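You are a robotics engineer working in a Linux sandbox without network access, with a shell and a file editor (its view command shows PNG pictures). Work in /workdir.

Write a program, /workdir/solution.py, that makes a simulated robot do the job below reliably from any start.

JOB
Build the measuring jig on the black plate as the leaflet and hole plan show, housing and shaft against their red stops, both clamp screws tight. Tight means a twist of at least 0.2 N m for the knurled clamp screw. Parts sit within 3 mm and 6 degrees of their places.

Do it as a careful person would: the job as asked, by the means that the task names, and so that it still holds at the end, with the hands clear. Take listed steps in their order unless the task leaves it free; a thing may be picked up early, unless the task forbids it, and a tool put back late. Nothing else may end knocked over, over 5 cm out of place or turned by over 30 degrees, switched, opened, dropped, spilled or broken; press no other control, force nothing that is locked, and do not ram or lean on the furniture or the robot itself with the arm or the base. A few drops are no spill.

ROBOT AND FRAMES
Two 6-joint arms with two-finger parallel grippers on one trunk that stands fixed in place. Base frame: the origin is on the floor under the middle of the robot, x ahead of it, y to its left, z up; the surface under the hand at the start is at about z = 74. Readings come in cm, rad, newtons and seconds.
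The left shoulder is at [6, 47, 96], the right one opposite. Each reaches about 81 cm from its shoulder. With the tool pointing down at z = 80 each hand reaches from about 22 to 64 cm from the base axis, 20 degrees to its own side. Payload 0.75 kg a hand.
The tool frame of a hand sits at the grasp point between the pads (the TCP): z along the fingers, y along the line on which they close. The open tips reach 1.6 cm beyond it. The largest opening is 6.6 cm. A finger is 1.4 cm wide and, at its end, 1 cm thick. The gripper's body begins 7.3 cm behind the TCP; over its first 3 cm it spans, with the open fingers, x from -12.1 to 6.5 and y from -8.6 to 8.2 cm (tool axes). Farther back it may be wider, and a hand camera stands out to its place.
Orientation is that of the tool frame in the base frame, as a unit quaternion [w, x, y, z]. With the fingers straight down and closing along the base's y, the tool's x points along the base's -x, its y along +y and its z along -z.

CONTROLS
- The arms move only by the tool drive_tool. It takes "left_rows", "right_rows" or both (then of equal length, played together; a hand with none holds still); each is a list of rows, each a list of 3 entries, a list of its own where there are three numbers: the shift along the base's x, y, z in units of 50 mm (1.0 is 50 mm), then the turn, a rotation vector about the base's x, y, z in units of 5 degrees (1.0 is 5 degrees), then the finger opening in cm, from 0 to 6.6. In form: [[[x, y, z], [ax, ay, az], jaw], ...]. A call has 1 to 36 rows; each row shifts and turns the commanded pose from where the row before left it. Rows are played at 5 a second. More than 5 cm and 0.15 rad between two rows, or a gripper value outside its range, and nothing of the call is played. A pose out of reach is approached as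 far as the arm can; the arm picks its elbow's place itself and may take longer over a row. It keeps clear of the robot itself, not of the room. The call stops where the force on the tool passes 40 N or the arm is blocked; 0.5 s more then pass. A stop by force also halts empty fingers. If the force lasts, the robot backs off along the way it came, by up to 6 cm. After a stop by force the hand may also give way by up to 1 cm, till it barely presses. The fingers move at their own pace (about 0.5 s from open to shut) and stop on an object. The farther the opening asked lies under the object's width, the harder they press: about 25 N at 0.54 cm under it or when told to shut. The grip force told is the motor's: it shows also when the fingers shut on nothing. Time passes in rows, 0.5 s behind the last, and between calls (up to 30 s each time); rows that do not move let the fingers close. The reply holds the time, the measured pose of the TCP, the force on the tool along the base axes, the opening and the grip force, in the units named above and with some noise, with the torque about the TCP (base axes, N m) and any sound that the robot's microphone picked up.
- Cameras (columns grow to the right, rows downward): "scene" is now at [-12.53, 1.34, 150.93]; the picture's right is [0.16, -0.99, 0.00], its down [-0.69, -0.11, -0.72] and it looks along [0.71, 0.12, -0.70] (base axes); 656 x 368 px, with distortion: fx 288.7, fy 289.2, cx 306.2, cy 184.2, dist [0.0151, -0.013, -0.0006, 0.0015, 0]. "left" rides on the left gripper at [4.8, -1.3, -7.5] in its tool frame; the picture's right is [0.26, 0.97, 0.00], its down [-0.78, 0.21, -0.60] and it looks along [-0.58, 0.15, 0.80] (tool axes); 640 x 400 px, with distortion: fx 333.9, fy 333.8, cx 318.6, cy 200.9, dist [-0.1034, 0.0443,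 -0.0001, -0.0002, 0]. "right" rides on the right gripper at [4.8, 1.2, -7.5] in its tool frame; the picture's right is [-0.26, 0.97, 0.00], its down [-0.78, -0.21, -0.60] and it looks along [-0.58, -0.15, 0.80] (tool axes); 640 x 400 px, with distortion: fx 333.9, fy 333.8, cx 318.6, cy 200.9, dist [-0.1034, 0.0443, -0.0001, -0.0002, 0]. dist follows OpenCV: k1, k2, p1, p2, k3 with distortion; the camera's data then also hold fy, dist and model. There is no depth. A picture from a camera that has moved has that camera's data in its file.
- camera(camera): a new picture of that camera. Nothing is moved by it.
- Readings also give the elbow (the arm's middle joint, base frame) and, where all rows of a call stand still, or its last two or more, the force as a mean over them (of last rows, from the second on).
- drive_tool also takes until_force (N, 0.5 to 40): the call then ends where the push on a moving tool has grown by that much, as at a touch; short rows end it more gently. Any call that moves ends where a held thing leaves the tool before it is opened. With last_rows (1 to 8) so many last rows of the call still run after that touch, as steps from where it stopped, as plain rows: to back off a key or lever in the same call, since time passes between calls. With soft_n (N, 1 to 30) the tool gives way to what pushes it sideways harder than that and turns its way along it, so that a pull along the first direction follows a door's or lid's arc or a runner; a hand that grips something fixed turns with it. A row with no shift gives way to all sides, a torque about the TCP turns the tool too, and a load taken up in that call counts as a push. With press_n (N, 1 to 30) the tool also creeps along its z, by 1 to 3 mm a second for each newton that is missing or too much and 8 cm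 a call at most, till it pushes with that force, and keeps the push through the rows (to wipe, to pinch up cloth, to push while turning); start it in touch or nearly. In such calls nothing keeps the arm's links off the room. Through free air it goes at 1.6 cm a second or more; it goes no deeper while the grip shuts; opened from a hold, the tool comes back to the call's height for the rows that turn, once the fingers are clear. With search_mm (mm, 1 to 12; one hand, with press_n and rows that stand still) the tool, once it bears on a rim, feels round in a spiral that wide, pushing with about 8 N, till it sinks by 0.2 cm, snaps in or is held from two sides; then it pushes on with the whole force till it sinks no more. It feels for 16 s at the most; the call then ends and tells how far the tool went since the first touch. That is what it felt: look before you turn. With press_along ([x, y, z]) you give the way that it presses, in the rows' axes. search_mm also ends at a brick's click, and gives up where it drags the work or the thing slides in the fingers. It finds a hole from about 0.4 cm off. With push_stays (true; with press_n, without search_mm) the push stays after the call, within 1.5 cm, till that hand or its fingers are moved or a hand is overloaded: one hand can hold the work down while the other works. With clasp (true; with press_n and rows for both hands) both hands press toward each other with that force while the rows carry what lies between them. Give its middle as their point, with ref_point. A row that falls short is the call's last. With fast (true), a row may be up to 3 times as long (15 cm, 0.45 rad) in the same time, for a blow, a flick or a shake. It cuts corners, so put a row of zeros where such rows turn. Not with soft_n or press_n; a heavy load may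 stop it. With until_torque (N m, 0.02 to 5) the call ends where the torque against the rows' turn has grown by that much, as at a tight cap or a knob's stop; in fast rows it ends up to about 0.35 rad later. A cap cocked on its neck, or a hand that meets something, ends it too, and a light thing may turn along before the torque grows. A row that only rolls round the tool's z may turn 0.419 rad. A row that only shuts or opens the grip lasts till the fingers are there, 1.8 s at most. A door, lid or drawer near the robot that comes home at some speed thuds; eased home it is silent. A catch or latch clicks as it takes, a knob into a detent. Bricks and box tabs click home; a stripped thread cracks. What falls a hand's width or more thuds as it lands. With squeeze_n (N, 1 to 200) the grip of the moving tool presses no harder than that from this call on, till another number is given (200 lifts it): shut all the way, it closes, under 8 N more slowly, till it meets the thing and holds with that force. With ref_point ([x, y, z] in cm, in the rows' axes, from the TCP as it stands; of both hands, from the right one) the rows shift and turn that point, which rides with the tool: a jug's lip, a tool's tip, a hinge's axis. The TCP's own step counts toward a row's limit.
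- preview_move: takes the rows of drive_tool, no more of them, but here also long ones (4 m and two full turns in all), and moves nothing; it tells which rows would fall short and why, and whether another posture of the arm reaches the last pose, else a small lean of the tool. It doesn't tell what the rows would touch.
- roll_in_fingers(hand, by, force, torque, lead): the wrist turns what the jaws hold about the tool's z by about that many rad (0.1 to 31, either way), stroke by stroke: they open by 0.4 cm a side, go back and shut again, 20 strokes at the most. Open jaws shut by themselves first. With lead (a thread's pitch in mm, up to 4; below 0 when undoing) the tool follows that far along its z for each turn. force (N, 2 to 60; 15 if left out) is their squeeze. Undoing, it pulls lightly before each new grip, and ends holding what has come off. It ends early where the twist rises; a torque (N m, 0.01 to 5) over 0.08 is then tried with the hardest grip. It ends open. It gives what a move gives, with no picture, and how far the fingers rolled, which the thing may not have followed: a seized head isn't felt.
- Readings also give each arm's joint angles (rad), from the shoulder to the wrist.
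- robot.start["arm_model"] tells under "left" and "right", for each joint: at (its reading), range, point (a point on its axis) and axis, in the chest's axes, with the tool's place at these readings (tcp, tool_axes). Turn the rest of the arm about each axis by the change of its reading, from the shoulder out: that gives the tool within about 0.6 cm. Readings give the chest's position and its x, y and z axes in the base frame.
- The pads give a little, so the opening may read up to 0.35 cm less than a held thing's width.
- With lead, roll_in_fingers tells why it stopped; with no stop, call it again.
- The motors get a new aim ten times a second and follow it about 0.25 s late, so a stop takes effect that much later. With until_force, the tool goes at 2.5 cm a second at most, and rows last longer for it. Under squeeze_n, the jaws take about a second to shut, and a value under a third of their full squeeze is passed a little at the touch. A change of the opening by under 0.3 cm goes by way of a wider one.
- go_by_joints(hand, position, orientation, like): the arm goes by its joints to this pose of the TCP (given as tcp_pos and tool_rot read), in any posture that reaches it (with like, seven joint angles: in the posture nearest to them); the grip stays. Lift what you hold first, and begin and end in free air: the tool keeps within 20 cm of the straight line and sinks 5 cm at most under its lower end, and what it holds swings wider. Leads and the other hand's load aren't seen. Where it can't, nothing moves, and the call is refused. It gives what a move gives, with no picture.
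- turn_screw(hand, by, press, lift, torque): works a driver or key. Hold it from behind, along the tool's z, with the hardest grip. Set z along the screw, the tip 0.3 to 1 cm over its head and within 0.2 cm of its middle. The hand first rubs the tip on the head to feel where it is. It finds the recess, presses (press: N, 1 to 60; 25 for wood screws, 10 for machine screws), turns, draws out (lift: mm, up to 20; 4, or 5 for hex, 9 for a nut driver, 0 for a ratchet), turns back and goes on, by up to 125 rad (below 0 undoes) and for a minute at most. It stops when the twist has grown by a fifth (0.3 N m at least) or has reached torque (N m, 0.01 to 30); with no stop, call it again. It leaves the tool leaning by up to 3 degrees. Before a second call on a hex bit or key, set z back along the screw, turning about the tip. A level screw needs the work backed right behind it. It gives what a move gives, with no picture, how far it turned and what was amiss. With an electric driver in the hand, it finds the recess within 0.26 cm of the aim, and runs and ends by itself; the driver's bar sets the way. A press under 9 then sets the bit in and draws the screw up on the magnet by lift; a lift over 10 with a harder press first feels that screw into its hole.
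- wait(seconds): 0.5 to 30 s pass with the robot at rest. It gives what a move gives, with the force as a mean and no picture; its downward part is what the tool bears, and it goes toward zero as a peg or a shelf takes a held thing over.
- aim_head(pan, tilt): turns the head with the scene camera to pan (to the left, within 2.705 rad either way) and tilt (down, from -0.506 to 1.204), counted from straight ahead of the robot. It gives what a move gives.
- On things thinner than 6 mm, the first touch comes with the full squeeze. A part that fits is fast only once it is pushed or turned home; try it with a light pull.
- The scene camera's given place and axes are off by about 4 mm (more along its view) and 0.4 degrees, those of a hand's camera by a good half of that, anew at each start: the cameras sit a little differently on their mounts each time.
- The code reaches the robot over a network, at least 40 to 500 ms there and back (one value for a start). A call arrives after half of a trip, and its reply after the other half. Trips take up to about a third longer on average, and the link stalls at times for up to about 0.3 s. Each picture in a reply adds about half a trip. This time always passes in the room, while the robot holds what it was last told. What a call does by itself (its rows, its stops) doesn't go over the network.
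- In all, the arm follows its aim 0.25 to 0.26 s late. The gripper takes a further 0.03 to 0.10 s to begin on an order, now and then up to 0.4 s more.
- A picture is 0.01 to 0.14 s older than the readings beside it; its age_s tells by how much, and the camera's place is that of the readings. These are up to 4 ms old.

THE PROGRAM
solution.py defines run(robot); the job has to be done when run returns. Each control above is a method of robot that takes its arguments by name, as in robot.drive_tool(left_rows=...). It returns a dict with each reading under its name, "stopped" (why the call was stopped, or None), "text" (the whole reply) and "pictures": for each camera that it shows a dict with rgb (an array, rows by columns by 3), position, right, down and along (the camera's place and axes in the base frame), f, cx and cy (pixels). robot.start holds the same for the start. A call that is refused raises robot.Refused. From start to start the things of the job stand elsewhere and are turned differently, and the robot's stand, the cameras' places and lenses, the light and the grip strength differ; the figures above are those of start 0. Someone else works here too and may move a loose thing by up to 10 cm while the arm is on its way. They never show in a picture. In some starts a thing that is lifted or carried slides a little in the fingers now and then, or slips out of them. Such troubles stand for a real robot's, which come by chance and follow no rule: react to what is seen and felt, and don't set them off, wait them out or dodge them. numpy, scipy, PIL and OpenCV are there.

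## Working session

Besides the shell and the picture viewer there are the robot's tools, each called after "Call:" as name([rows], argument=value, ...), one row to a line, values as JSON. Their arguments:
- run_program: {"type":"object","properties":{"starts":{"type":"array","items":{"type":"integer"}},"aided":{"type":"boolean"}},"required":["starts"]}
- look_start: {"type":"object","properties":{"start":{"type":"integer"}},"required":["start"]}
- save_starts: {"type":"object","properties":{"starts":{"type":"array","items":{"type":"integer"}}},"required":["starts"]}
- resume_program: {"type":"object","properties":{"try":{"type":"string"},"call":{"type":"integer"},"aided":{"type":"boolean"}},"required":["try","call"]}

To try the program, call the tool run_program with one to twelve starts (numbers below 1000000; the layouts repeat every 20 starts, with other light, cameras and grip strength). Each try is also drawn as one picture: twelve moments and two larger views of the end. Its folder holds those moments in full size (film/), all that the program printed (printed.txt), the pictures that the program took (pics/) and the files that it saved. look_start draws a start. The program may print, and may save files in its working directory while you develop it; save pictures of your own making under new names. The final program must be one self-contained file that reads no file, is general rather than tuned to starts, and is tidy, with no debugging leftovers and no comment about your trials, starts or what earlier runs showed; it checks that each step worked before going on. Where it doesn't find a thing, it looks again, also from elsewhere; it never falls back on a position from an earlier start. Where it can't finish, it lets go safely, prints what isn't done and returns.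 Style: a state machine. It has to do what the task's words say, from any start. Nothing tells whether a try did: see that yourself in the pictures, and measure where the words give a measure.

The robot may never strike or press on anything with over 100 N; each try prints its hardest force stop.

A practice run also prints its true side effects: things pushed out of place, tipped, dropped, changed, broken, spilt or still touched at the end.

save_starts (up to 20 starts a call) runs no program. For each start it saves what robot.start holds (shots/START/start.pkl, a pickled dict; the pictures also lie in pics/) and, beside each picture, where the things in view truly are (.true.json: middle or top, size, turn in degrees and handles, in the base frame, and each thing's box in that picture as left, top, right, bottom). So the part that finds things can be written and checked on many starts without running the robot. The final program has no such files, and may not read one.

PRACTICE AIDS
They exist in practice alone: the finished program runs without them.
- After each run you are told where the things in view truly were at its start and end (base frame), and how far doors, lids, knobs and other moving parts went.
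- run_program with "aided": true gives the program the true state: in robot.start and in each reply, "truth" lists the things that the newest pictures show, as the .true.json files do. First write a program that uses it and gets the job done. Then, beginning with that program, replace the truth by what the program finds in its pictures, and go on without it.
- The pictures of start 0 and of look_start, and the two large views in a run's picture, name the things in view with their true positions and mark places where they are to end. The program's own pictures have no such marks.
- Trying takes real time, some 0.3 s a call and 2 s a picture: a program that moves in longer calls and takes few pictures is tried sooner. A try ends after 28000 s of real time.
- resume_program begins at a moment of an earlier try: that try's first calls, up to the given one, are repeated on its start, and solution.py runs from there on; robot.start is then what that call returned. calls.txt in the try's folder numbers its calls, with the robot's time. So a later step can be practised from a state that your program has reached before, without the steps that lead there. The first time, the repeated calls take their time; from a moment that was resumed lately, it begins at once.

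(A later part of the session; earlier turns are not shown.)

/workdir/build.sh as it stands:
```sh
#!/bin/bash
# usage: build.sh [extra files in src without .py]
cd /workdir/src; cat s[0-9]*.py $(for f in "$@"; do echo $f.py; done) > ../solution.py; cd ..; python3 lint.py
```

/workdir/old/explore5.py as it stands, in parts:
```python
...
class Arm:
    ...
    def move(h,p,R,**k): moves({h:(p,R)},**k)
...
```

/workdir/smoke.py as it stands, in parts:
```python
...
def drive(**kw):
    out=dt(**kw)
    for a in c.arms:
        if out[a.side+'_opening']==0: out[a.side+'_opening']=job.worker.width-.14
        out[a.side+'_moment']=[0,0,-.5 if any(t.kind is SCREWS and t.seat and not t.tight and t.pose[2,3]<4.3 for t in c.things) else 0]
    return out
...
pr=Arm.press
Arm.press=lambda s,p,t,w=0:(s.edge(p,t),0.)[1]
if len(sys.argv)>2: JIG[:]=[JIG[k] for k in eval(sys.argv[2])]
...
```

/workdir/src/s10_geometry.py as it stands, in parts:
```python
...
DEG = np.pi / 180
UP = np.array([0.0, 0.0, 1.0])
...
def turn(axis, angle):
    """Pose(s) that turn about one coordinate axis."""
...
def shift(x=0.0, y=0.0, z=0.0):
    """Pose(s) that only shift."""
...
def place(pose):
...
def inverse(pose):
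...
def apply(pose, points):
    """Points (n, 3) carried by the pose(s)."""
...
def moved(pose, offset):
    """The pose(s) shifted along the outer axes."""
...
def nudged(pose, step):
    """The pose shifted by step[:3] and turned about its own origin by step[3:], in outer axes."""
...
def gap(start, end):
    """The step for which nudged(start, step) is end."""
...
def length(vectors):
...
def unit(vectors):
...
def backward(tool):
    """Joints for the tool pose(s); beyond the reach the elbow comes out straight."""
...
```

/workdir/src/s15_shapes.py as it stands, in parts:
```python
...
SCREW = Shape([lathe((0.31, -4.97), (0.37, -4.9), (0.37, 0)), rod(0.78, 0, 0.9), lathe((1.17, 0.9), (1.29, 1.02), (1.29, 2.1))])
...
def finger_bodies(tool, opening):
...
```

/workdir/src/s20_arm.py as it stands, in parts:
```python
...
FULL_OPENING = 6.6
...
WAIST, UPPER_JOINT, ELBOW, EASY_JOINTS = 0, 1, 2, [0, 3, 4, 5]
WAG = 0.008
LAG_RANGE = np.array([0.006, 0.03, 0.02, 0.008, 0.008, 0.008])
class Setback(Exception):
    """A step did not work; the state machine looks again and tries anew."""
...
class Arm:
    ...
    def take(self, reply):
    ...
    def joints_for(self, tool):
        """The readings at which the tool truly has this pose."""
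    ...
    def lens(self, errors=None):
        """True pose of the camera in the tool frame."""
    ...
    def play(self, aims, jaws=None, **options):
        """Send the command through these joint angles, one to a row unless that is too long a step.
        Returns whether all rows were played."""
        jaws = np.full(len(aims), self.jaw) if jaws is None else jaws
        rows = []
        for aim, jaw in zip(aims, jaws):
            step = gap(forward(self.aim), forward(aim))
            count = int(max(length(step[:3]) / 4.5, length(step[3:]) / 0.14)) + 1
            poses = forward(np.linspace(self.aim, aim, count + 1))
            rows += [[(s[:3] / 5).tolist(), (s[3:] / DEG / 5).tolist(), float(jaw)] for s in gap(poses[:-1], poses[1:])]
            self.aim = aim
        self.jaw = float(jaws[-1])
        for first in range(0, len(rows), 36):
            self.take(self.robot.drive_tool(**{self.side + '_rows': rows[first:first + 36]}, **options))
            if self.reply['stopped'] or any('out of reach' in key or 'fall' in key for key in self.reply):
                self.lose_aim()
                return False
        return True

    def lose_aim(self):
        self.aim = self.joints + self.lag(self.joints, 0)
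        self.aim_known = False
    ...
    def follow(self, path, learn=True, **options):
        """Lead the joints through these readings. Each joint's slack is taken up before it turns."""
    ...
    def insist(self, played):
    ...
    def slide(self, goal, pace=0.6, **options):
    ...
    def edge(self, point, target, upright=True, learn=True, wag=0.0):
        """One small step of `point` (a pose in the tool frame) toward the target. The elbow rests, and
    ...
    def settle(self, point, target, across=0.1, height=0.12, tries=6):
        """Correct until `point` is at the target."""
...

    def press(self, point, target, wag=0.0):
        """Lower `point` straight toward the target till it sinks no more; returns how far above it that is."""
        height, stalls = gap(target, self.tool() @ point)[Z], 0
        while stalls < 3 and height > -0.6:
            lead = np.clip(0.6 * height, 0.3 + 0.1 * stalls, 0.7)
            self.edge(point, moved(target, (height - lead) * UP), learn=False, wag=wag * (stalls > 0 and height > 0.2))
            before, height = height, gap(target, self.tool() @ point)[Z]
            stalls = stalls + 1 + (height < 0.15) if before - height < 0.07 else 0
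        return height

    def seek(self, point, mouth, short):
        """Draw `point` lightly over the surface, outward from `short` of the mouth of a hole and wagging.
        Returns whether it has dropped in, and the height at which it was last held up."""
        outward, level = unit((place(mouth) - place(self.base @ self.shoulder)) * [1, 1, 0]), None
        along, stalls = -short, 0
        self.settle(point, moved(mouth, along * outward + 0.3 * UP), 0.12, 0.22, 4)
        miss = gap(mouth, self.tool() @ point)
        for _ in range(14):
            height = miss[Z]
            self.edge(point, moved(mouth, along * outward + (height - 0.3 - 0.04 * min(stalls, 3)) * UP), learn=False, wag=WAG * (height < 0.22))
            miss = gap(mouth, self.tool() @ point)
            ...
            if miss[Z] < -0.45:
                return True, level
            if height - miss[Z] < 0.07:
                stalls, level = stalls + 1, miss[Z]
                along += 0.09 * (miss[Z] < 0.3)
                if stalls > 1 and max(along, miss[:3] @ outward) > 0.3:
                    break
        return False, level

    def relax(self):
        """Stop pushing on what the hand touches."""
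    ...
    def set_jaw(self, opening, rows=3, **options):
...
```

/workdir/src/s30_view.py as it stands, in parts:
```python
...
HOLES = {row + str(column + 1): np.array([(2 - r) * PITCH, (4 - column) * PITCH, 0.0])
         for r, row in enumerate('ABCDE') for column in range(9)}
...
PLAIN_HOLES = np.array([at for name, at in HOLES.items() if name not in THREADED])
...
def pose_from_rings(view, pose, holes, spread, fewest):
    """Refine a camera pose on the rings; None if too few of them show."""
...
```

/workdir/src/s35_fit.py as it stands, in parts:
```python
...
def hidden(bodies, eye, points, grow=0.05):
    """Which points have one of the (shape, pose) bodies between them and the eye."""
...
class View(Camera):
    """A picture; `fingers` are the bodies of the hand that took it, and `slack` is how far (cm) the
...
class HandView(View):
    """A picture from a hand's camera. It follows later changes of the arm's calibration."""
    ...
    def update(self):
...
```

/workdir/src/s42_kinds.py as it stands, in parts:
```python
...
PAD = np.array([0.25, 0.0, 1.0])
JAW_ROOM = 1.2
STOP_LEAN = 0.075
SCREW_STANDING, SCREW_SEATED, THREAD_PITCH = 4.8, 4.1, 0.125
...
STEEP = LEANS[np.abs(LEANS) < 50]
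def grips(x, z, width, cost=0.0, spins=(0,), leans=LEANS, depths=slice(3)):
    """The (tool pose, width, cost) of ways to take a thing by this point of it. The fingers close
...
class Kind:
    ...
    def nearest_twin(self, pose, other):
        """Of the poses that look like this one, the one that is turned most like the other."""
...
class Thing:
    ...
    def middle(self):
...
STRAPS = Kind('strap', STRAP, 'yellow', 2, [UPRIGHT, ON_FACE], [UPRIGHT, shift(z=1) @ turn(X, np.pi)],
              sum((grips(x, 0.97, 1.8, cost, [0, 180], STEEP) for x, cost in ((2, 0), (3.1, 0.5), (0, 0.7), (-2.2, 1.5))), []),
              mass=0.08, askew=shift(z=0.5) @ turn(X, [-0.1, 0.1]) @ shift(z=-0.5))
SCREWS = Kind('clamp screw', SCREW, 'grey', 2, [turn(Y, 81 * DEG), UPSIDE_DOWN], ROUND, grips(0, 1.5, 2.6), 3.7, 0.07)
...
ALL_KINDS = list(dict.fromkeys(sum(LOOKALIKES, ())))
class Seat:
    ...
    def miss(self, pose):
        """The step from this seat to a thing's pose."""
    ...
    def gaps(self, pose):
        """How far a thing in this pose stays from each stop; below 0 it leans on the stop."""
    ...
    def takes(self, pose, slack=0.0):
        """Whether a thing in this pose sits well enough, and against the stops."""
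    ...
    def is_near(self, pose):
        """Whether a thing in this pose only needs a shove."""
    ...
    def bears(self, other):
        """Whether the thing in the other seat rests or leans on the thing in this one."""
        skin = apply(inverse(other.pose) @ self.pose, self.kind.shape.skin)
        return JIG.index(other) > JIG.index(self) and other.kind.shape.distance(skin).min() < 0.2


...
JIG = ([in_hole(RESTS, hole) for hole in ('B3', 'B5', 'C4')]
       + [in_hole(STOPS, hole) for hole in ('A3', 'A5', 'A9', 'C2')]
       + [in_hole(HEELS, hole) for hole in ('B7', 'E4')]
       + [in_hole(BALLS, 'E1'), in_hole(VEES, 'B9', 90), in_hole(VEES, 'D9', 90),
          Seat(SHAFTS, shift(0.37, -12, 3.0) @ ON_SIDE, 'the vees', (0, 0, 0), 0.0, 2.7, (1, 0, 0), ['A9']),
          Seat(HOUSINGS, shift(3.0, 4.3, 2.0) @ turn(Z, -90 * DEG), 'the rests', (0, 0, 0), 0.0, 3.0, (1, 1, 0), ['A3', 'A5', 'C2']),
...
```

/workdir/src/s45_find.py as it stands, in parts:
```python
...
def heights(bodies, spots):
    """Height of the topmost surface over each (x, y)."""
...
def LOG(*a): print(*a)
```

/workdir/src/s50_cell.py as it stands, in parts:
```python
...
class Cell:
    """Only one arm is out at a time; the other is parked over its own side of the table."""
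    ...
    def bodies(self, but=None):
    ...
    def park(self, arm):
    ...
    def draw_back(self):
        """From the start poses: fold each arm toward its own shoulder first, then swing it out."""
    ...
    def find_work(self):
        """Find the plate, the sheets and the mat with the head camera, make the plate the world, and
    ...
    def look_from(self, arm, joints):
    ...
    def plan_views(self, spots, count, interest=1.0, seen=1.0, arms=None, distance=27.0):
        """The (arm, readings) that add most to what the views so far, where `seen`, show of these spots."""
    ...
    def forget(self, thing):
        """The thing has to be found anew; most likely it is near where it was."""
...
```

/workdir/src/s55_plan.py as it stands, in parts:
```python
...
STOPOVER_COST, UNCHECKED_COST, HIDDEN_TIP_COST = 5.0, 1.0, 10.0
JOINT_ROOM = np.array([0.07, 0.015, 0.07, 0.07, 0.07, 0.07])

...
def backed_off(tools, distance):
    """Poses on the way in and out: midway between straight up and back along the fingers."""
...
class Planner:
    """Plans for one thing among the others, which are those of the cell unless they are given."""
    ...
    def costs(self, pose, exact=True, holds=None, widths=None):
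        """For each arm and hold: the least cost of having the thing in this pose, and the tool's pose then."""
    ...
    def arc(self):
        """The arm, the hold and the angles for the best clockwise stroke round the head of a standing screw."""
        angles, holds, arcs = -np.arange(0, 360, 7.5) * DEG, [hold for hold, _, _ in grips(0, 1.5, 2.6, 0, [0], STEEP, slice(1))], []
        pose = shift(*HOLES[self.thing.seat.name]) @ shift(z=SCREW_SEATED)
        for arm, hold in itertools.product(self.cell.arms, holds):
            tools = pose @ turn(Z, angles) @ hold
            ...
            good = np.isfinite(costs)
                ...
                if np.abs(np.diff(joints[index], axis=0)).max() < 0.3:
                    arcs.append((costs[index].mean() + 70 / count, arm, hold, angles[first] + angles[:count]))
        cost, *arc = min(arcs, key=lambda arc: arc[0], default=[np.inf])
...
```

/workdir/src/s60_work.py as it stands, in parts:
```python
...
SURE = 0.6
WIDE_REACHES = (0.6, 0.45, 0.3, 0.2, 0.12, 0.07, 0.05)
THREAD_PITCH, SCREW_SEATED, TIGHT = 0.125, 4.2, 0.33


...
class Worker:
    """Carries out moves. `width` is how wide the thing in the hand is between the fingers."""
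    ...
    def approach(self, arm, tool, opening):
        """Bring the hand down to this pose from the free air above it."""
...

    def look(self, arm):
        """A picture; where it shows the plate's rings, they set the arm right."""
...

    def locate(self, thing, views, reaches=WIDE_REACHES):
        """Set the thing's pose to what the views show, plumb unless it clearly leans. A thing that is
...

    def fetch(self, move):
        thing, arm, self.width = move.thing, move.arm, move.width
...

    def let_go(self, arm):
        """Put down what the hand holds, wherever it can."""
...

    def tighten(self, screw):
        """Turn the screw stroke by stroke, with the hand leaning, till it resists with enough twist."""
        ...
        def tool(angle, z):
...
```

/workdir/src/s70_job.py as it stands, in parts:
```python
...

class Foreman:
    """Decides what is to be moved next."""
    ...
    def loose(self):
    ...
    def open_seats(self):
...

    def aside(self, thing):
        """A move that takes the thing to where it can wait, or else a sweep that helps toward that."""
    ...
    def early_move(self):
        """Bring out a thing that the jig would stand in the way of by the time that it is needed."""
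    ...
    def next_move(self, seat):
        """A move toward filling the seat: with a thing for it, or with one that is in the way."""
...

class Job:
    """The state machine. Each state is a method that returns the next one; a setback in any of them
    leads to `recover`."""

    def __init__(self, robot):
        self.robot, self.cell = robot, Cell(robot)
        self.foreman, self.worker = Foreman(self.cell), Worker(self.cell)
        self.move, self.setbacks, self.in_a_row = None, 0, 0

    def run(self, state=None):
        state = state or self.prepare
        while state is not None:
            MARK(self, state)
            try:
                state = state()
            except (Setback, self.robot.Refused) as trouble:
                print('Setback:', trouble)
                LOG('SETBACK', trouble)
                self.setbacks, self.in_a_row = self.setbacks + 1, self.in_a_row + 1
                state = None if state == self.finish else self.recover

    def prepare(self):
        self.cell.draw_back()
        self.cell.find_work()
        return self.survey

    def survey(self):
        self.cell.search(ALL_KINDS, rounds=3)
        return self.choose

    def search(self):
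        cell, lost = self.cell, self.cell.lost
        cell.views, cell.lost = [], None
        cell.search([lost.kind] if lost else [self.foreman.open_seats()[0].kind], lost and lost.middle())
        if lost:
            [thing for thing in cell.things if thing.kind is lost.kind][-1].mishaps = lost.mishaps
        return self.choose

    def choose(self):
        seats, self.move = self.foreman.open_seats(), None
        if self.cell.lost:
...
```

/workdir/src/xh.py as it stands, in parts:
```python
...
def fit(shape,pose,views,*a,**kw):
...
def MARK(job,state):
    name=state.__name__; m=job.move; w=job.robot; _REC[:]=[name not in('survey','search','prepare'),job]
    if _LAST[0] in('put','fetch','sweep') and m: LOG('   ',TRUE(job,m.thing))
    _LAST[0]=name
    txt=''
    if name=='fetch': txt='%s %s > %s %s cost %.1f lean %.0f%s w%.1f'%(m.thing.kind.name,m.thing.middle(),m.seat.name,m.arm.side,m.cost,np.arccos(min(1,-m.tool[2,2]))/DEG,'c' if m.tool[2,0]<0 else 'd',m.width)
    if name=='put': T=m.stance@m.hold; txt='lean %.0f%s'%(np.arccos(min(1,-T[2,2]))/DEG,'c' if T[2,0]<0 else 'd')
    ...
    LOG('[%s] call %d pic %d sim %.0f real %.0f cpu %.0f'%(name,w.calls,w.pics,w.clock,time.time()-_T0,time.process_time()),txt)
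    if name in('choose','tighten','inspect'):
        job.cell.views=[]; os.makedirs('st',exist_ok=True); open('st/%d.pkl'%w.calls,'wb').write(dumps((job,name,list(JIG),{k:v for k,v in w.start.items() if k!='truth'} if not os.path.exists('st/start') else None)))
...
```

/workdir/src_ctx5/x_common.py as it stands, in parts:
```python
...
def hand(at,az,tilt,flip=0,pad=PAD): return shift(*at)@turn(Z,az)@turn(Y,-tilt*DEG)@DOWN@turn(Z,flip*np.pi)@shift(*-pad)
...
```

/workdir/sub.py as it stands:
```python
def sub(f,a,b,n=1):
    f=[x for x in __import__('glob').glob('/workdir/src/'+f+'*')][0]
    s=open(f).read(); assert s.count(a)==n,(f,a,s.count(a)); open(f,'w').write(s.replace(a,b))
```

```bash
cd /workdir && python3 - <<'E'
from sub import sub
import re
sub('s42','''        skin = apply(inverse(other.pose) @ self.pose, self.kind.shape.skin)
        return JIG.index(other) > JIG.index(self) and other.kind.shape.distance(skin).min() < 0.2
''','''        return JIG.index(other) > JIG.index(self) and any(
            one.kind.shape.distance(apply(inverse(one.pose) @ two.pose, two.kind.shape.skin)).min() < 0.2
            for one, two in ((self, other), (other, self)))
''')
sub('s20','''    def press(self, point, target, wag=0.0):
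        """Lower `point` straight toward the target till it sinks no more; returns how far above it that is."""
        height, stalls = gap(target, self.tool() @ point)[Z], 0
        while stalls < 3 and height > -0.6:''','''    def hoist(self, point, target):
        """Raise `point` to the height of the target, keeping it plumb under that."""
        for _ in range(9):
            below = gap(self.tool() @ point, target)[Z]
            if below > 0.15:
                self.edge(point, moved(target, min(1.0 - below, 0.2) * UP), learn=False)

    def press(self, point, target, wag=0.0, enough=-0.6):
        """Lower `point` straight toward the target till it sinks no more, or is low enough; returns how far
        above the target that is."""
        height, stalls = gap(target, self.tool() @ point)[Z], 0
        while stalls < 3 and height > enough:''')
sub('s20','''        Returns whether it has dropped in, and the height at which it was last held up."""
        outward, level = unit((place(mouth) - place(self.base @ self.shoulder)) * [1, 1, 0]), None
''','''        Returns whether it has dropped in."""
        outward = unit((place(mouth) - place(self.base @ self.shoulder)) * [1, 1, 0])
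''')
sub('s20','''                return True, level
            if height - miss[Z] < 0.07:
                stalls, level = stalls + 1, miss[Z]
''','''                return True
            if height - miss[Z] < 0.07:
                stalls += 1
''')
sub('s20',"        return False, level\n","        return False\n")
sub('s20',"WAG = 0.008","WAG = 0.01")
s=open('src/s60_work.py').read()
head=s[:s.index('    def look(self, arm):')]
locate=s[s.index('    def locate('):s.index('    def fetch(')]
letgo=s[s.index('    def let_go('):s.index('    def tighten(')]
head=head.replace("THREAD_PITCH, SCREW_SEATED, TIGHT = 0.125, 4.2, 0.33\n","TIGHT = 0.2\n")
new=head+'''    def trimmed(self, view):
        """The view; where it shows the plate's rings, they set it and its arm right."""
        arm = view.arm
        if arm.held:
            arm.held.pose = view.tool @ arm.grip
        holes = PLAIN_HOLES[~hidden(self.cell.bodies(), place(view.pose), PLAIN_HOLES)]
        found = pose_from_rings(view, view.pose, holes, (0.12, 0.003), 2)
        if found is not None:
            foot = inverse(arm.foot(arm.base, arm.errors))
            LOG('   trim', found[2], gap(view.pose, found[0]) * [10, 10, 10, 57, 57, 57])
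            arm.trim = arm.trim + backward(foot @ found[0] @ inverse(arm.lens())) - backward(foot @ view.tool)
            view.update()
        else:
            LOG('   no rings', len(holes))
        return view

'''+locate+'''    def take(self, move):
        """Close in on the thing, looking at it on the way, and grip it."""
        thing, arm, self.width = move.thing, move.arm, move.width
        planned = thing.kind.nearest_twin(thing.pose, move.tool @ inverse(move.hold))
        thing.pose, hold, views = planned, inverse(planned) @ move.tool, []
        self.approach(arm, backed_off(move.tool, 5), min(move.width + JAW_ROOM, FULL_OPENING))
        for distance in (2.2, 0.35):
            views.append(HandView(arm))
            self.locate(thing, views)
            if (np.abs(gap(move.tool, thing.pose @ hold)) > np.repeat([0.7, 0.14], 3)).any():
                raise Setback('the %s has shifted' % thing.kind.name)
            arm.slide(backed_off(thing.pose @ hold, distance), 0.8)
        arm.settle(shift(*PAD), thing.pose @ hold @ shift(*PAD), across=0.1)
        self.locate(thing, views + [HandView(arm)], WIDE_REACHES[3:])
        pad = move.hold @ shift(*PAD)
        off = gap(shift(*PAD), inverse(arm.tool()) @ thing.pose @ pad) * [1, 0, 1, 0, 1, 0]
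        arm.set_jaw(0.0, 5)
        LOG('   grip', off * [10, 10, 10, 57, 57, 57], arm.opening, move.width)
        arm.held, arm.grip = thing, nudged(shift(*PAD), off) @ inverse(pad)
        self.feel(arm)

    def lift(self, arm):
        """Draw what the hand has gripped out of any hole that it stands in."""
        arm.load, start = arm.held.kind.mass, arm.tool() @ arm.grip
        arm.hoist(arm.grip, moved(start, (arm.held.kind.spigot + 0.6) * UP))
        self.feel(arm)

    def holds(self, arm):
        """Whether the fingers have a proper hold. A thing that has slipped out of them, or that they
        have gripped badly and not lifted, is given up and forgotten."""
        if -0.5 < arm.opening - self.width < 0.35:
            return True
        if arm.opening < self.width or not arm.load:
            arm.held.pose = arm.tool() @ arm.grip
            self.cell.forget(arm.held)
            self.open(arm)
        return False

    def feel(self, arm):
        name = arm.held.kind.name
        if not self.holds(arm):
            raise Setback('the fingers have no proper hold of the %s' % name)

    def open(self, arm):
        arm.held, arm.load = None, 0.0
        arm.set_jaw(min(self.width + JAW_ROOM, FULL_OPENING), 4)

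    def check_grip(self, arm, spread=1.0):
        """See how the hand lies to the plate, and how the thing lies in the hand."""
        self.feel(arm)
        shape, view = arm.held.shape, self.trimmed(HandView(arm))
        own = [View(view.picture, arm.lens(), finger_bodies(np.eye(4), arm.opening), 0.003)]
        pivot, down = apply(inverse(arm.grip), PAD[None])[0], -view.tool[Z, :3] * [1, 0, 1]
        best = fit(shape, arm.grip, own, spread * np.array([0.07, 0.12, 0.07, 0.015, 0.025, 0.015]), pivot=pivot)
        initial = best
        if best[1] < 0.75:
            starts = [shift(*PAD + slid * down) @ turn(Y, angle) @ shift(*-PAD) @ arm.grip
                      for slid in (0, 0.35, 0.7) for angle in (0, -0.15, 0.15, -0.35, 0.35)]
            other = max((fit(shape, start, own, (0.25, 0.08, 0.25, 0.015, 0.12, 0.015), pivot=pivot) for start in starts),
                        key=lambda one: one[1] * one[2] / (one[2] + 0.5))
            best = other if other[1] > best[1] + 0.1 else best
        LOG('   in hand %.2f %.2f %.1f' % (initial[1], best[1], best[2]), gap(arm.grip @ shift(*pivot), best[0] @ shift(*pivot)) * [10, 10, 10, 57, 57, 57], arm.opening)
        if best[1] > 0.45:
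            arm.grip = best[0]
        arm.held.pose = view.tool @ arm.grip
        return view

    def strap_offset(self, seat, view):
        """For a screw's seat: how far the hole in its strap lies from the thread."""
        strap = next(thing for thing in self.cell.things if thing.kind is STRAPS and thing.seat and thing.seat.name == seat.name)
        pose, support, extent = self.in_seat(strap, strap.seat, [view])
        LOG('   strap %.2f %.1f' % (support, extent), strap.seat.miss(pose) * [10, 10, 10, 57, 57, 57])
        if extent > 4:
            if support < 0.45 or length(strap.seat.miss(pose)[:3]) > 0.4:
                raise Setback('the strap at %s has shifted' % seat.name)
            strap.pose = pose
        return strap.seat.miss(strap.pose)[:3] * [1, 1, 0]

    def insert(self, arm, seat, stance, view):
        """Feel the thing's tip into its hole, or its hole on to the pin. A screw is left just above its thread."""
        target, screw = stance @ seat.tip, seat.kind is SCREWS
        for short in (0.12, 0.22, 0.12, 0.3, 0.05, 0.22):
            point = arm.grip @ seat.tip
            mouth = moved(target, seat.depth * UP + (self.strap_offset(seat, view) if screw else 0))
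            if arm.seek(point, mouth, short):
                height = arm.press(point, target, WAG / 2, 0.4 if screw else -0.6)
                LOG('   pressed %.2f' % height, gap(target, arm.tool() @ point) * [10, 10, 10, 57, 57, 57])
                if height < 0.4:
                    return arm.settle(point, moved(target, 0.15 * UP), 0.07, 0.15, 5) if screw else arm.relax()
            else:
                LOG('   missed')
            arm.hoist(point, moved(mouth, 0.4 * UP))
            view = self.check_grip(arm, 0.6)
        raise Setback('the %s does not go in at %s' % (seat.kind.name, seat.name))

    def lay(self, arm, seat, stance):
        """Set the thing down, a little short of its stops if it has any."""
        if seat.push.any():
            arm.slide(moved(stance, 0.7 * UP - 0.45 * seat.push) @ inverse(arm.grip))
            self.check_grip(arm, 0.5)
        height = arm.press(arm.grip @ seat.tip, moved(stance @ seat.tip, -0.2 * seat.push))
        LOG('   laid %.2f' % height, gap(stance, arm.tool() @ arm.grip) * [10, 10, 10, 57, 57, 57])
        arm.relax()

    def push_home(self, arm, seat):
        """Slide the gripped thing against the stops of its seat."""
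        point, lead = arm.grip @ seat.tip, np.zeros(3)
        target = moved(seat.kind.nearest_twin(seat.pose, arm.tool() @ arm.grip) @ seat.tip, STOP_LEAN * seat.push)
        target[Z, 3] = (arm.tool() @ point)[Z, 3]
        for _ in range(10):
            if (np.abs(seat.gaps(arm.tool() @ arm.grip) + STOP_LEAN) < 0.05).all():
                break
            arm.edge(point, moved(target, lead), False, False)
            lead = np.clip(0.5 * lead + 0.5 * gap(arm.tool() @ point, target)[:3] * seat.push, -0.15, 0.15)
        if len(seat.stops): LOG('   pushed', seat.gaps(arm.tool() @ arm.grip) * 10)

    def put(self, arm, seat, stance):
        thing, planned = arm.held, arm.grip
        above = moved(stance, (seat.depth + seat.hover) * UP - 0.45 * seat.push)
        self.approach(arm, above @ inverse(arm.grip), 0.0)
        view = self.check_grip(arm)
        if (np.abs(gap(planned, arm.grip)) > np.repeat([0.5, 0.12], 3)).any():
            stance = Planner(self.cell, thing).stance(arm, inverse(arm.grip), self.width, seat)
            if stance is None:
                raise Setback('the %s has slid too far in the fingers' % thing.kind.name)
            return self.put(arm, seat, stance)
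        if seat.depth:
            self.insert(arm, seat, stance, view)
        else:
            self.lay(arm, seat, stance)
            self.push_home(arm, seat)
        self.release(arm, seat)

    def shove(self, move):
        """Bring a thing that lies nearly right against its stops, without lifting it."""
        self.take(move)
        self.check_grip(move.arm, 0.5)
        self.push_home(move.arm, move.seat)
        self.release(move.arm, move.seat)

    def release(self, arm, seat):
        """Let go, and note where the thing has come to be and whether that is its place in the jig."""
        thing = arm.held
        thing.pose = arm.tool() @ arm.grip
        self.open(arm)
        arm.slide(backed_off(arm.tool(), 4.5), 0.8)
        views = [self.trimmed(HandView(arm))]
        if seat in JIG:
            pose, support, extent = self.in_seat(thing, seat, views)
            LOG('   confirm %.2f %.1f' % (support, extent), seat.miss(pose) * [10, 10, 10, 57, 57, 57], seat.gaps(pose) * 10)
            if support > SURE and seat.takes(pose, 0.2 * (thing.kind is SCREWS)):
                thing.pose, thing.seat, thing.mishaps = pose, seat, 0
                return
        self.locate(thing, views)
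        if seat in JIG:
            raise Setback('the %s is not well seated at %s' % (thing.kind.name, seat.name))

    def in_seat(self, thing, seat, views):
        """Fit a thing that should be in this seat, free to move the way that the seat lets it."""
        start = thing.kind.nearest_twin(seat.pose, thing.pose)
        if thing.kind is SCREWS:
            spread = (0.2, 0.2, 0.06, 0.03, 0.03, 0.1)
        elif thing.kind.spigot:
            spread = (0.03, 0.03, 0.3, 0.02, 0.02, 0.1)
        else:
            start, spread = moved(start, gap(start, thing.pose)[:3] * [1, 1, 0]), (0.3, 0.3, 0.03, 0.01, 0.01, 0.1)
        return fit(thing.shape, start, views, spread, self.cell.bodies(thing))

    def inspect(self):
        """Look over the jig from several sides. Returns the things that are out of place, and the views."""
        cell, wrong = self.cell, []
        things = [thing for thing in cell.things if thing.seat and thing.kind is not SCREWS]
        cell.views = []
        plan = cell.plan_views(np.array([thing.middle() for thing in things]), 3, distance=21)
        views = [self.trimmed(cell.look_from(arm, joints)) for arm, joints in plan]
        for thing in things:
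            covered = heights(cell.bodies(thing), place(thing.pose)[None, :2])[0] > thing.middle()[Z]
            pose, support, extent = self.in_seat(thing, thing.seat, views)
            LOG('   inspect', thing.kind.name, thing.seat.name, covered, '%.2f %.1f' % (support, extent), thing.seat.miss(pose) * [10, 10, 10, 57, 57, 57], thing.seat.gaps(pose) * 10)
            if extent > 5 and not (covered and thing.kind.spigot):
                thing.pose = pose if support > 0.45 else thing.pose
                if support < 0.45 or not thing.seat.takes(pose, 0.04):
                    wrong.append(thing)
        return wrong, views

'''+letgo+'''    def drop(self, arm):
        """As a last resort: lower what the hand holds on to whatever is under it, and let go."""
        skin = apply(arm.tool() @ arm.grip, arm.held.shape.skin)
        arm.slide(moved(arm.tool(), -(skin[:, Z] - heights(self.cell.bodies(arm.held), skin[:, :2])).min() * UP), learn=False)
        self.open(arm)

    def sight_screw(self, arm, screw):
        """See how far down the screw has gone."""
        view, start = self.trimmed(HandView(arm)), moved(screw.seat.pose, screw.seat.miss(screw.pose)[Z] * UP)
        pose, support, _ = fit(SCREW, start, [view], (0.05, 0.05, 0.15, 0.02, 0.02, 0.01), self.cell.bodies(screw))
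        LOG('   screw %.2f' % support, place(pose), 'expected %.2f' % screw.pose[Z, 3], np.arccos(pose[2, 2]) / DEG)
        if support < 0.45:
            self.cell.forget(screw)
            raise Setback('the screw is no longer in its hole')
        screw.pose = moved(start, gap(start, pose)[Z] * UP)

    def stroke(self, arm, screw, holds):
        """Grip the screw's head, turn it through these holds and go back open. Returns the twist at the end."""
        pad, axis = shift(*PAD), shift(*HOLES[screw.seat.name])
        levels = screw.pose[Z, 3] - THREAD_PITCH * ARC_STEP * np.arange(len(holds)) / (2 * np.pi)
        tools = axis @ shift(z=np.maximum(levels, SCREW_SEATED)) @ holds
        arm.settle(pad, tools[0] @ pad, 0.1, 0.2, 4)
        arm.set_jaw(0.0, 5)
        gripped = arm.opening
        arm.insist(arm.follow(arm.joints_for(moved(tools, -0.1 * UP)), learn=False))
        twist = arm.tool()[:3, Z] @ arm.reply[arm.side + '_moment'] / arm.tool()[Z, Z]
        LOG('   stroke', gripped, arm.opening, 'twist %.2f' % twist, arm.reply[arm.side + '_moment'], arm.reply[arm.side + '_ft_force'], gap(tools[-1] @ pad, arm.tool() @ pad) * [10, 10, 10, 57, 57, 57])
        screw.pose = axis @ shift(z=max(levels[-1], SCREW_SEATED))
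        arm.relax()
        arm.set_jaw(self.width + JAW_ROOM, 3)
        arm.insist(arm.follow(arm.joints_for(moved(screw.pose @ holds[::-1], 0.1 * UP))))
        return twist

    def tighten(self, screw):
        """Turn the screw stroke by stroke till it is down and has twice resisted with enough twist."""
        arm, holds = Planner(self.cell, screw).arc()
        self.width, twists, firm = SCREWS.widths[0], [], 0
        turns = (len(holds) - 1) * ARC_STEP / (2 * np.pi)
        LOG('  arc', arm.side, turns * 360, np.arccos(min(1, -holds[0, 2, 2])) / DEG, holds[0, 2, 0])
        self.approach(arm, backed_off(shift(*place(screw.pose)) @ holds[0], 2), self.width + JAW_ROOM)
        while len(twists) * turns < 9 and firm < 5:
            if len(twists) % 3 == 0 or firm:
                self.sight_screw(arm, screw)
                if firm >= 2 and screw.pose[Z, 3] < SCREW_SEATED + 0.22:
                    screw.tight = True
                    return arm.slide(backed_off(arm.tool(), 4), 0.8)
                if len(twists) * turns > 2.4 and screw.pose[Z, 3] > SCREW_STANDING - 0.12:
                    screw.seat = None
                    raise Setback('the thread does not take the screw')
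                arm.slide(screw.pose @ holds[0])
            twists.append(self.stroke(arm, screw, holds))
            firm = firm + 1 if twists[-1] > TIGHT + np.clip(np.median(twists), 0.03, 0.1) else 0
        raise Setback('the screw does not tighten')
'''
open('src/s60_work.py','w').write(new)
sub('s60',"        view, start = self.trimmed(HandView(arm)), moved(screw.seat.pose, screw.seat.miss(screw.pose)[Z] * UP)\n","        view, start = self.trimmed(HandView(arm)), shift(*HOLES[screw.seat.name]) @ shift(z=screw.pose[Z, 3])\n")
sub('s55','''        """The arm, the hold and the angles for the best clockwise stroke round the head of a standing screw."""
        angles, holds, arcs = -np.arange(0, 360, 7.5) * DEG, [hold for hold, _, _ in grips(0, 1.5, 2.6, 0, [0], STEEP, slice(1))], []
''','''        """The arm and the holds, one after the other, for the best clockwise stroke round a standing screw's head."""
        angles, arcs = -np.arange(0, 2 * np.pi - 0.01, ARC_STEP), []
        holds = [hold for hold, _, _ in grips(0, 1.5, 2.6, 0, [0], STEEP, slice(1))]
''')
sub('s55',"arcs.append((costs[index].mean() + 70 / count, arm, hold, angles[first] + angles[:count]))","arcs.append((costs[index].mean() + 70 / count, arm, turn(Z, angles[index]) @ hold))")
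sub('s55',"JOINT_ROOM = np","ARC_STEP = 7.5 * DEG\nJOINT_ROOM = np")
s=open('src/s70_job.py').read()
s=s[:s.index('class Job:')]+'''class Job:
    """The state machine. Each state is a method that returns the next one; a setback in any of them
    leads to `recover`. `subject` is the thing being worked on, `flaws` are those that cannot be mended."""

    def __init__(self, robot):
        self.robot, self.cell = robot, Cell(robot)
        self.foreman, self.worker = Foreman(self.cell), Worker(self.cell)
        self.move, self.subject, self.inspection_due, self.flaws = None, None, False, []
        self.steps, self.in_a_row = 0, 0

    def run(self, state=None):
        state = state or self.prepare
        while state is not None:
            MARK(self, state)
            try:
                state = state()
            except (Setback, self.robot.Refused) as trouble:
                print('Setback:', trouble)
                LOG('SETBACK', trouble)
                self.in_a_row += 1
                state = {self.give_up: self.withdraw, self.withdraw: self.report}.get(state, self.recover)

    def prepare(self):
        self.cell.draw_back()
        self.cell.find_work()
        return self.survey

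    def survey(self):
        self.cell.search(ALL_KINDS, rounds=3)
        return self.choose

    def search(self):
        cell, lost = self.cell, self.cell.lost
        cell.views, cell.lost = [], None
        cell.search([lost.kind] if lost else [self.foreman.open_seats()[0].kind], lost and lost.middle())
        if lost:
            [thing for thing in cell.things if thing.kind is lost.kind][-1].mishaps = lost.mishaps
        return self.choose

    def choose(self):
        seats, self.subject, self.steps = self.foreman.open_seats(), None, self.steps + 1
        if self.steps > MOST_STEPS:
            return self.give_up
        if self.cell.lost:
            return self.search
        if self.inspection_due and len(seats) < len(JIG):
            return self.inspect
        for screw in self.foreman.slack_screws():
            if screw.mishaps < 4:
                self.subject = screw
                return self.tighten
        if not seats:
            return self.withdraw
        if not any(thing.kind is seats[0].kind for thing in self.foreman.loose()):
            return self.search
        self.move = self.foreman.early_move() or self.foreman.next_move(seats[0])
        if self.move is None:
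            self.cell.forget(next(thing for thing in self.foreman.loose() if thing.kind is seats[0].kind))
            raise Setback('no way to bring a %s to %s' % (seats[0].kind.name, seats[0].name))
        self.subject = self.move.thing
        if isinstance(self.move, Sweep):
            return self.sweep
        return self.shove if self.move.seat.is_near(self.subject.pose) else self.fetch

    def fetch(self):
        self.worker.take(self.move)
        self.worker.lift(self.move.arm)
        return self.put

    def put(self):
        self.worker.put(self.move.arm, self.move.seat, self.move.stance)
        if self.subject.seat:
            self.in_a_row = 0
            self.inspection_due = self.subject.kind is STRAPS and self.foreman.open_seats()[0].kind is SCREWS
        return self.choose

    def shove(self):
        self.worker.shove(self.move)
        self.in_a_row, self.inspection_due = 0, True
        return self.choose

    def sweep(self):
        self.subject.mishaps += 1
        self.worker.sweep(self.move)
        return self.choose

    def tighten(self):
        self.worker.tighten(self.subject)
        self.in_a_row, self.inspection_due = 0, True
        return self.choose

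    def inspect(self):
        self.inspection_due = False
        wrong, views = self.worker.inspect()
        self.flaws = [thing for thing in wrong if any(other.tight for other in self.foreman.resting_on(thing))]
        mendable = [thing for thing in wrong if thing not in self.flaws]
        for thing in sum(([one] if one.seat.is_near(one.pose) else self.foreman.resting_on(one) for one in mendable), []):
            thing.seat = None
        for thing in mendable:
            print('The %s has to be put right.' % thing.kind.name)
            self.worker.locate(thing, views)
        return self.choose

    def recover(self):
        if self.subject:
            self.subject.mishaps += 1
            self.subject, self.inspection_due = None, True
        if self.in_a_row >= MOST_SETBACKS:
            return self.give_up
        for arm in self.cell.arms:
            if arm.held:
                self.worker.holds(arm)
            if arm.held and not arm.load:
                self.worker.open(arm)
            if arm.held:
                self.worker.let_go(arm)
        return self.choose if self.cell.mat is not None else self.prepare

    def give_up(self):
        for arm in self.cell.arms:
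            if arm.held:
                self.worker.drop(arm)
        return self.withdraw

    def withdraw(self):
        if self.cell.working:
            self.cell.park(self.cell.working)
        return self.report

    def report(self):
        undone = ['%s at %s' % (seat.kind.name, seat.name) for seat in self.foreman.open_seats()]
        undone += ['the screw at %s is not tight' % screw.seat.name for screw in self.foreman.slack_screws()]
        undone += ['the %s at %s is out of place' % (thing.kind.name, thing.seat.name) for thing in self.flaws if thing.seat]
        print('Not done: ' + '; '.join(undone) if undone else 'The jig is built.')


def run(robot):
    Job(robot).run()
'''
s=s.replace('''    def aside(self, thing):''','''    def slack_screws(self):
        return [thing for thing in self.cell.things if thing.kind is SCREWS and thing.seat and not thing.tight]

    def resting_on(self, thing):
        """The thing and all that would have to come off the jig before it."""
        pile = [thing]
        for other in sorted((other for other in self.cell.things if other.seat), key=lambda other: JIG.index(other.seat)):
            if any(one.seat.bears(other.seat) for one in pile):
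                pile.append(other)
        return pile

    def aside(self, thing):''').replace('''class Foreman:''','''MOST_STEPS, MOST_SETBACKS = 160, 10


class Foreman:''')
open('src/s70_job.py','w').write(s)
sub('xh',"if _LAST[0] in('put','fetch','sweep') and m","if _LAST[0] in('put','fetch','sweep','shove') and m")
sub('xh',"    if name=='fetch':","    if name in('fetch','shove'):")
sub('xh',"name in('choose','tighten','inspect')","name in('choose',)")
s=open('smoke.py').read().replace("lambda s,p,t,w=0:","lambda s,p,t,w=0,e=0:").replace("-.5 if any",".5 if any"); open('smoke.py','w').write(s)
E
./build.sh xh; export OPENBLAS_NUM_THREADS=1; timeout 400 python3 -u smoke.py 0 | tail -5; grep -v "edge\|along" /tmp/sm/log.txt | tail -50 | cut -c1-150
```

```text
The jig is built.
608 4348
[tighten] call 644 pic 115 sim 0 real 62 cpu 65 
  arc left 150.0 0.0 -1.2246467991473532e-16
   no rings 21
   screw 0.90 [-3.   3.   4.8] expected 4.80 0.0
   stroke 2.46 2.46 twist -0.00 [0, 0, 0] [-0.6, -0.3, 0.6] [-0.  0. -1.  0.  0.  0.]
   stroke 2.46 2.46 twist -0.00 [0, 0, 0] [-0.6, -0.3, 0.6] [-0.  0. -1.  0.  0.  0.]
   stroke 2.46 2.46 twist -0.00 [0, 0, 0] [-0.6, -0.3, 0.6] [-0.  0. -1.  0.  0.  0.]
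   no rings 21
   screw 0.90 [-3.    3.    4.64] expected 4.64 0.0
   stroke 2.46 2.46 twist -0.00 [0, 0, 0] [-0.6, -0.3, 0.6] [-0.  0. -1.  0.  0.  0.]
   stroke 2.46 2.46 twist -0.00 [0, 0, 0] [-0.6, -0.3, 0.6] [-0.  0. -1.  0.  0.  0.]
   stroke 2.46 2.46 twist -0.00 [0, 0, 0] [-0.6, -0.3, 0.6] [-0.  0. -1.  0.  0.  0.]
   no rings 21
   screw 0.90 [-3.    3.    4.49] expected 4.49 0.0
   stroke 2.46 2.46 twist -0.00 [0, 0, 0] [-0.6, -0.3, 0.6] [-0.  0. -1.  0.  0.  0.]
   stroke 2.46 2.46 twist -0.00 [0, 0, 0] [-0.6, -0.3, 0.6] [-0.  0. -1.  0.  0.  0.]
   stroke 2.46 2.46 twist -0.00 [0, 0, 0] [-0.6, -0.3, 0.6] [-0.  0. -1.  0.  0.  0.]
   no rings 21
   screw 0.90 [-3.    3.    4.33] expected 4.33 0.0
   stroke 2.46 2.46 twist -0.00 [0, 0, 0] [-0.6, -0.3, 0.6] [-0.  0. -1.  0.  0.  0.]
   stroke 2.46 2.46 twist 0.50 [0, 0, 0.5] [-0.6, -0.3, 0.6] [-0.  0. -1.  0.  0.  0.]
   no rings 21
   screw 0.90 [-3.    3.    4.23] expected 4.23 0.0
   stroke 2.46 2.46 twist 0.50 [0, 0, 0.5] [-0.6, -0.3, 0.6] [-0.  0. -1.  0.  0.  0.]
   no rings 21
   screw 0.90 [-3.    3.    4.18] expected 4.18 0.0
[choose] call 721 pic 121 sim 0 real 64 cpu 67 
[inspect] call 721 pic 121 sim 0 real 64 cpu 67 
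   no rings 24
   no rings 21
   no rings 17
   inspect housing the rests False 0.90 10.0 [0.74 0.73 0.   0.   0.   0.  ] [-0.74 -0.74 -0.73]
   inspect stop pin C2 False 0.90 10.0 [0. 0. 0. 0. 0. 0.] []
   inspect stop pin A9 False 0.90 10.0 [0. 0. 0. 0. 0. 0.] []
   inspect stop pin A5 False 0.90 10.0 [0. 0. 0. 0. 0. 0.] []
   inspect stop pin A3 False 0.90 10.0 [0. 0. 0. 0. 0. 0.] []
   inspect rest post C4 True 0.90 10.0 [0. 0. 0. 0. 0. 0.] []
   inspect rest post B3 True 0.90 10.0 [0. 0. 0. 0. 0. 0.] []
   inspect rest post B5 True 0.90 10.0 [0. 0. 0. 0. 0. 0.] []
   inspect heel post B7 True 0.90 10.0 [0. 0. 0. 0. 0. 0.] []
   inspect heel post E4 True 0.90 10.0 [0. 0. 0. 0. 0. 0.] []
   inspect strap D4 True 0.90 10.0 [ 0.01 -0.02  0.    0.    0.    0.  ] []
   inspect strap B6 True 0.90 10.0 [-0.04  0.    0.    0.    0.    0.  ] []
   inspect shaft the vees False 0.90 10.0 [ 0.74 -0.02  0.    0.    0.    0.  ] [-0.74]
   inspect vee block D9 True 0.90 10.0 [0. 0. 0. 0. 0. 0.] []
   inspect vee block B9 True 0.90 10.0 [0. 0. 0. 0. 0. 0.] []
   inspect reference ball E1 False 0.90 10.0 [0. 0. 0. 0. 0. 0.] []
[choose] call 730 pic 124 sim 0 real 65 cpu 67 
[withdraw] call 730 pic 124 sim 0 real 65 cpu 67 
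[report] call 732 pic 124 sim 0 real 65 cpu 67 
```

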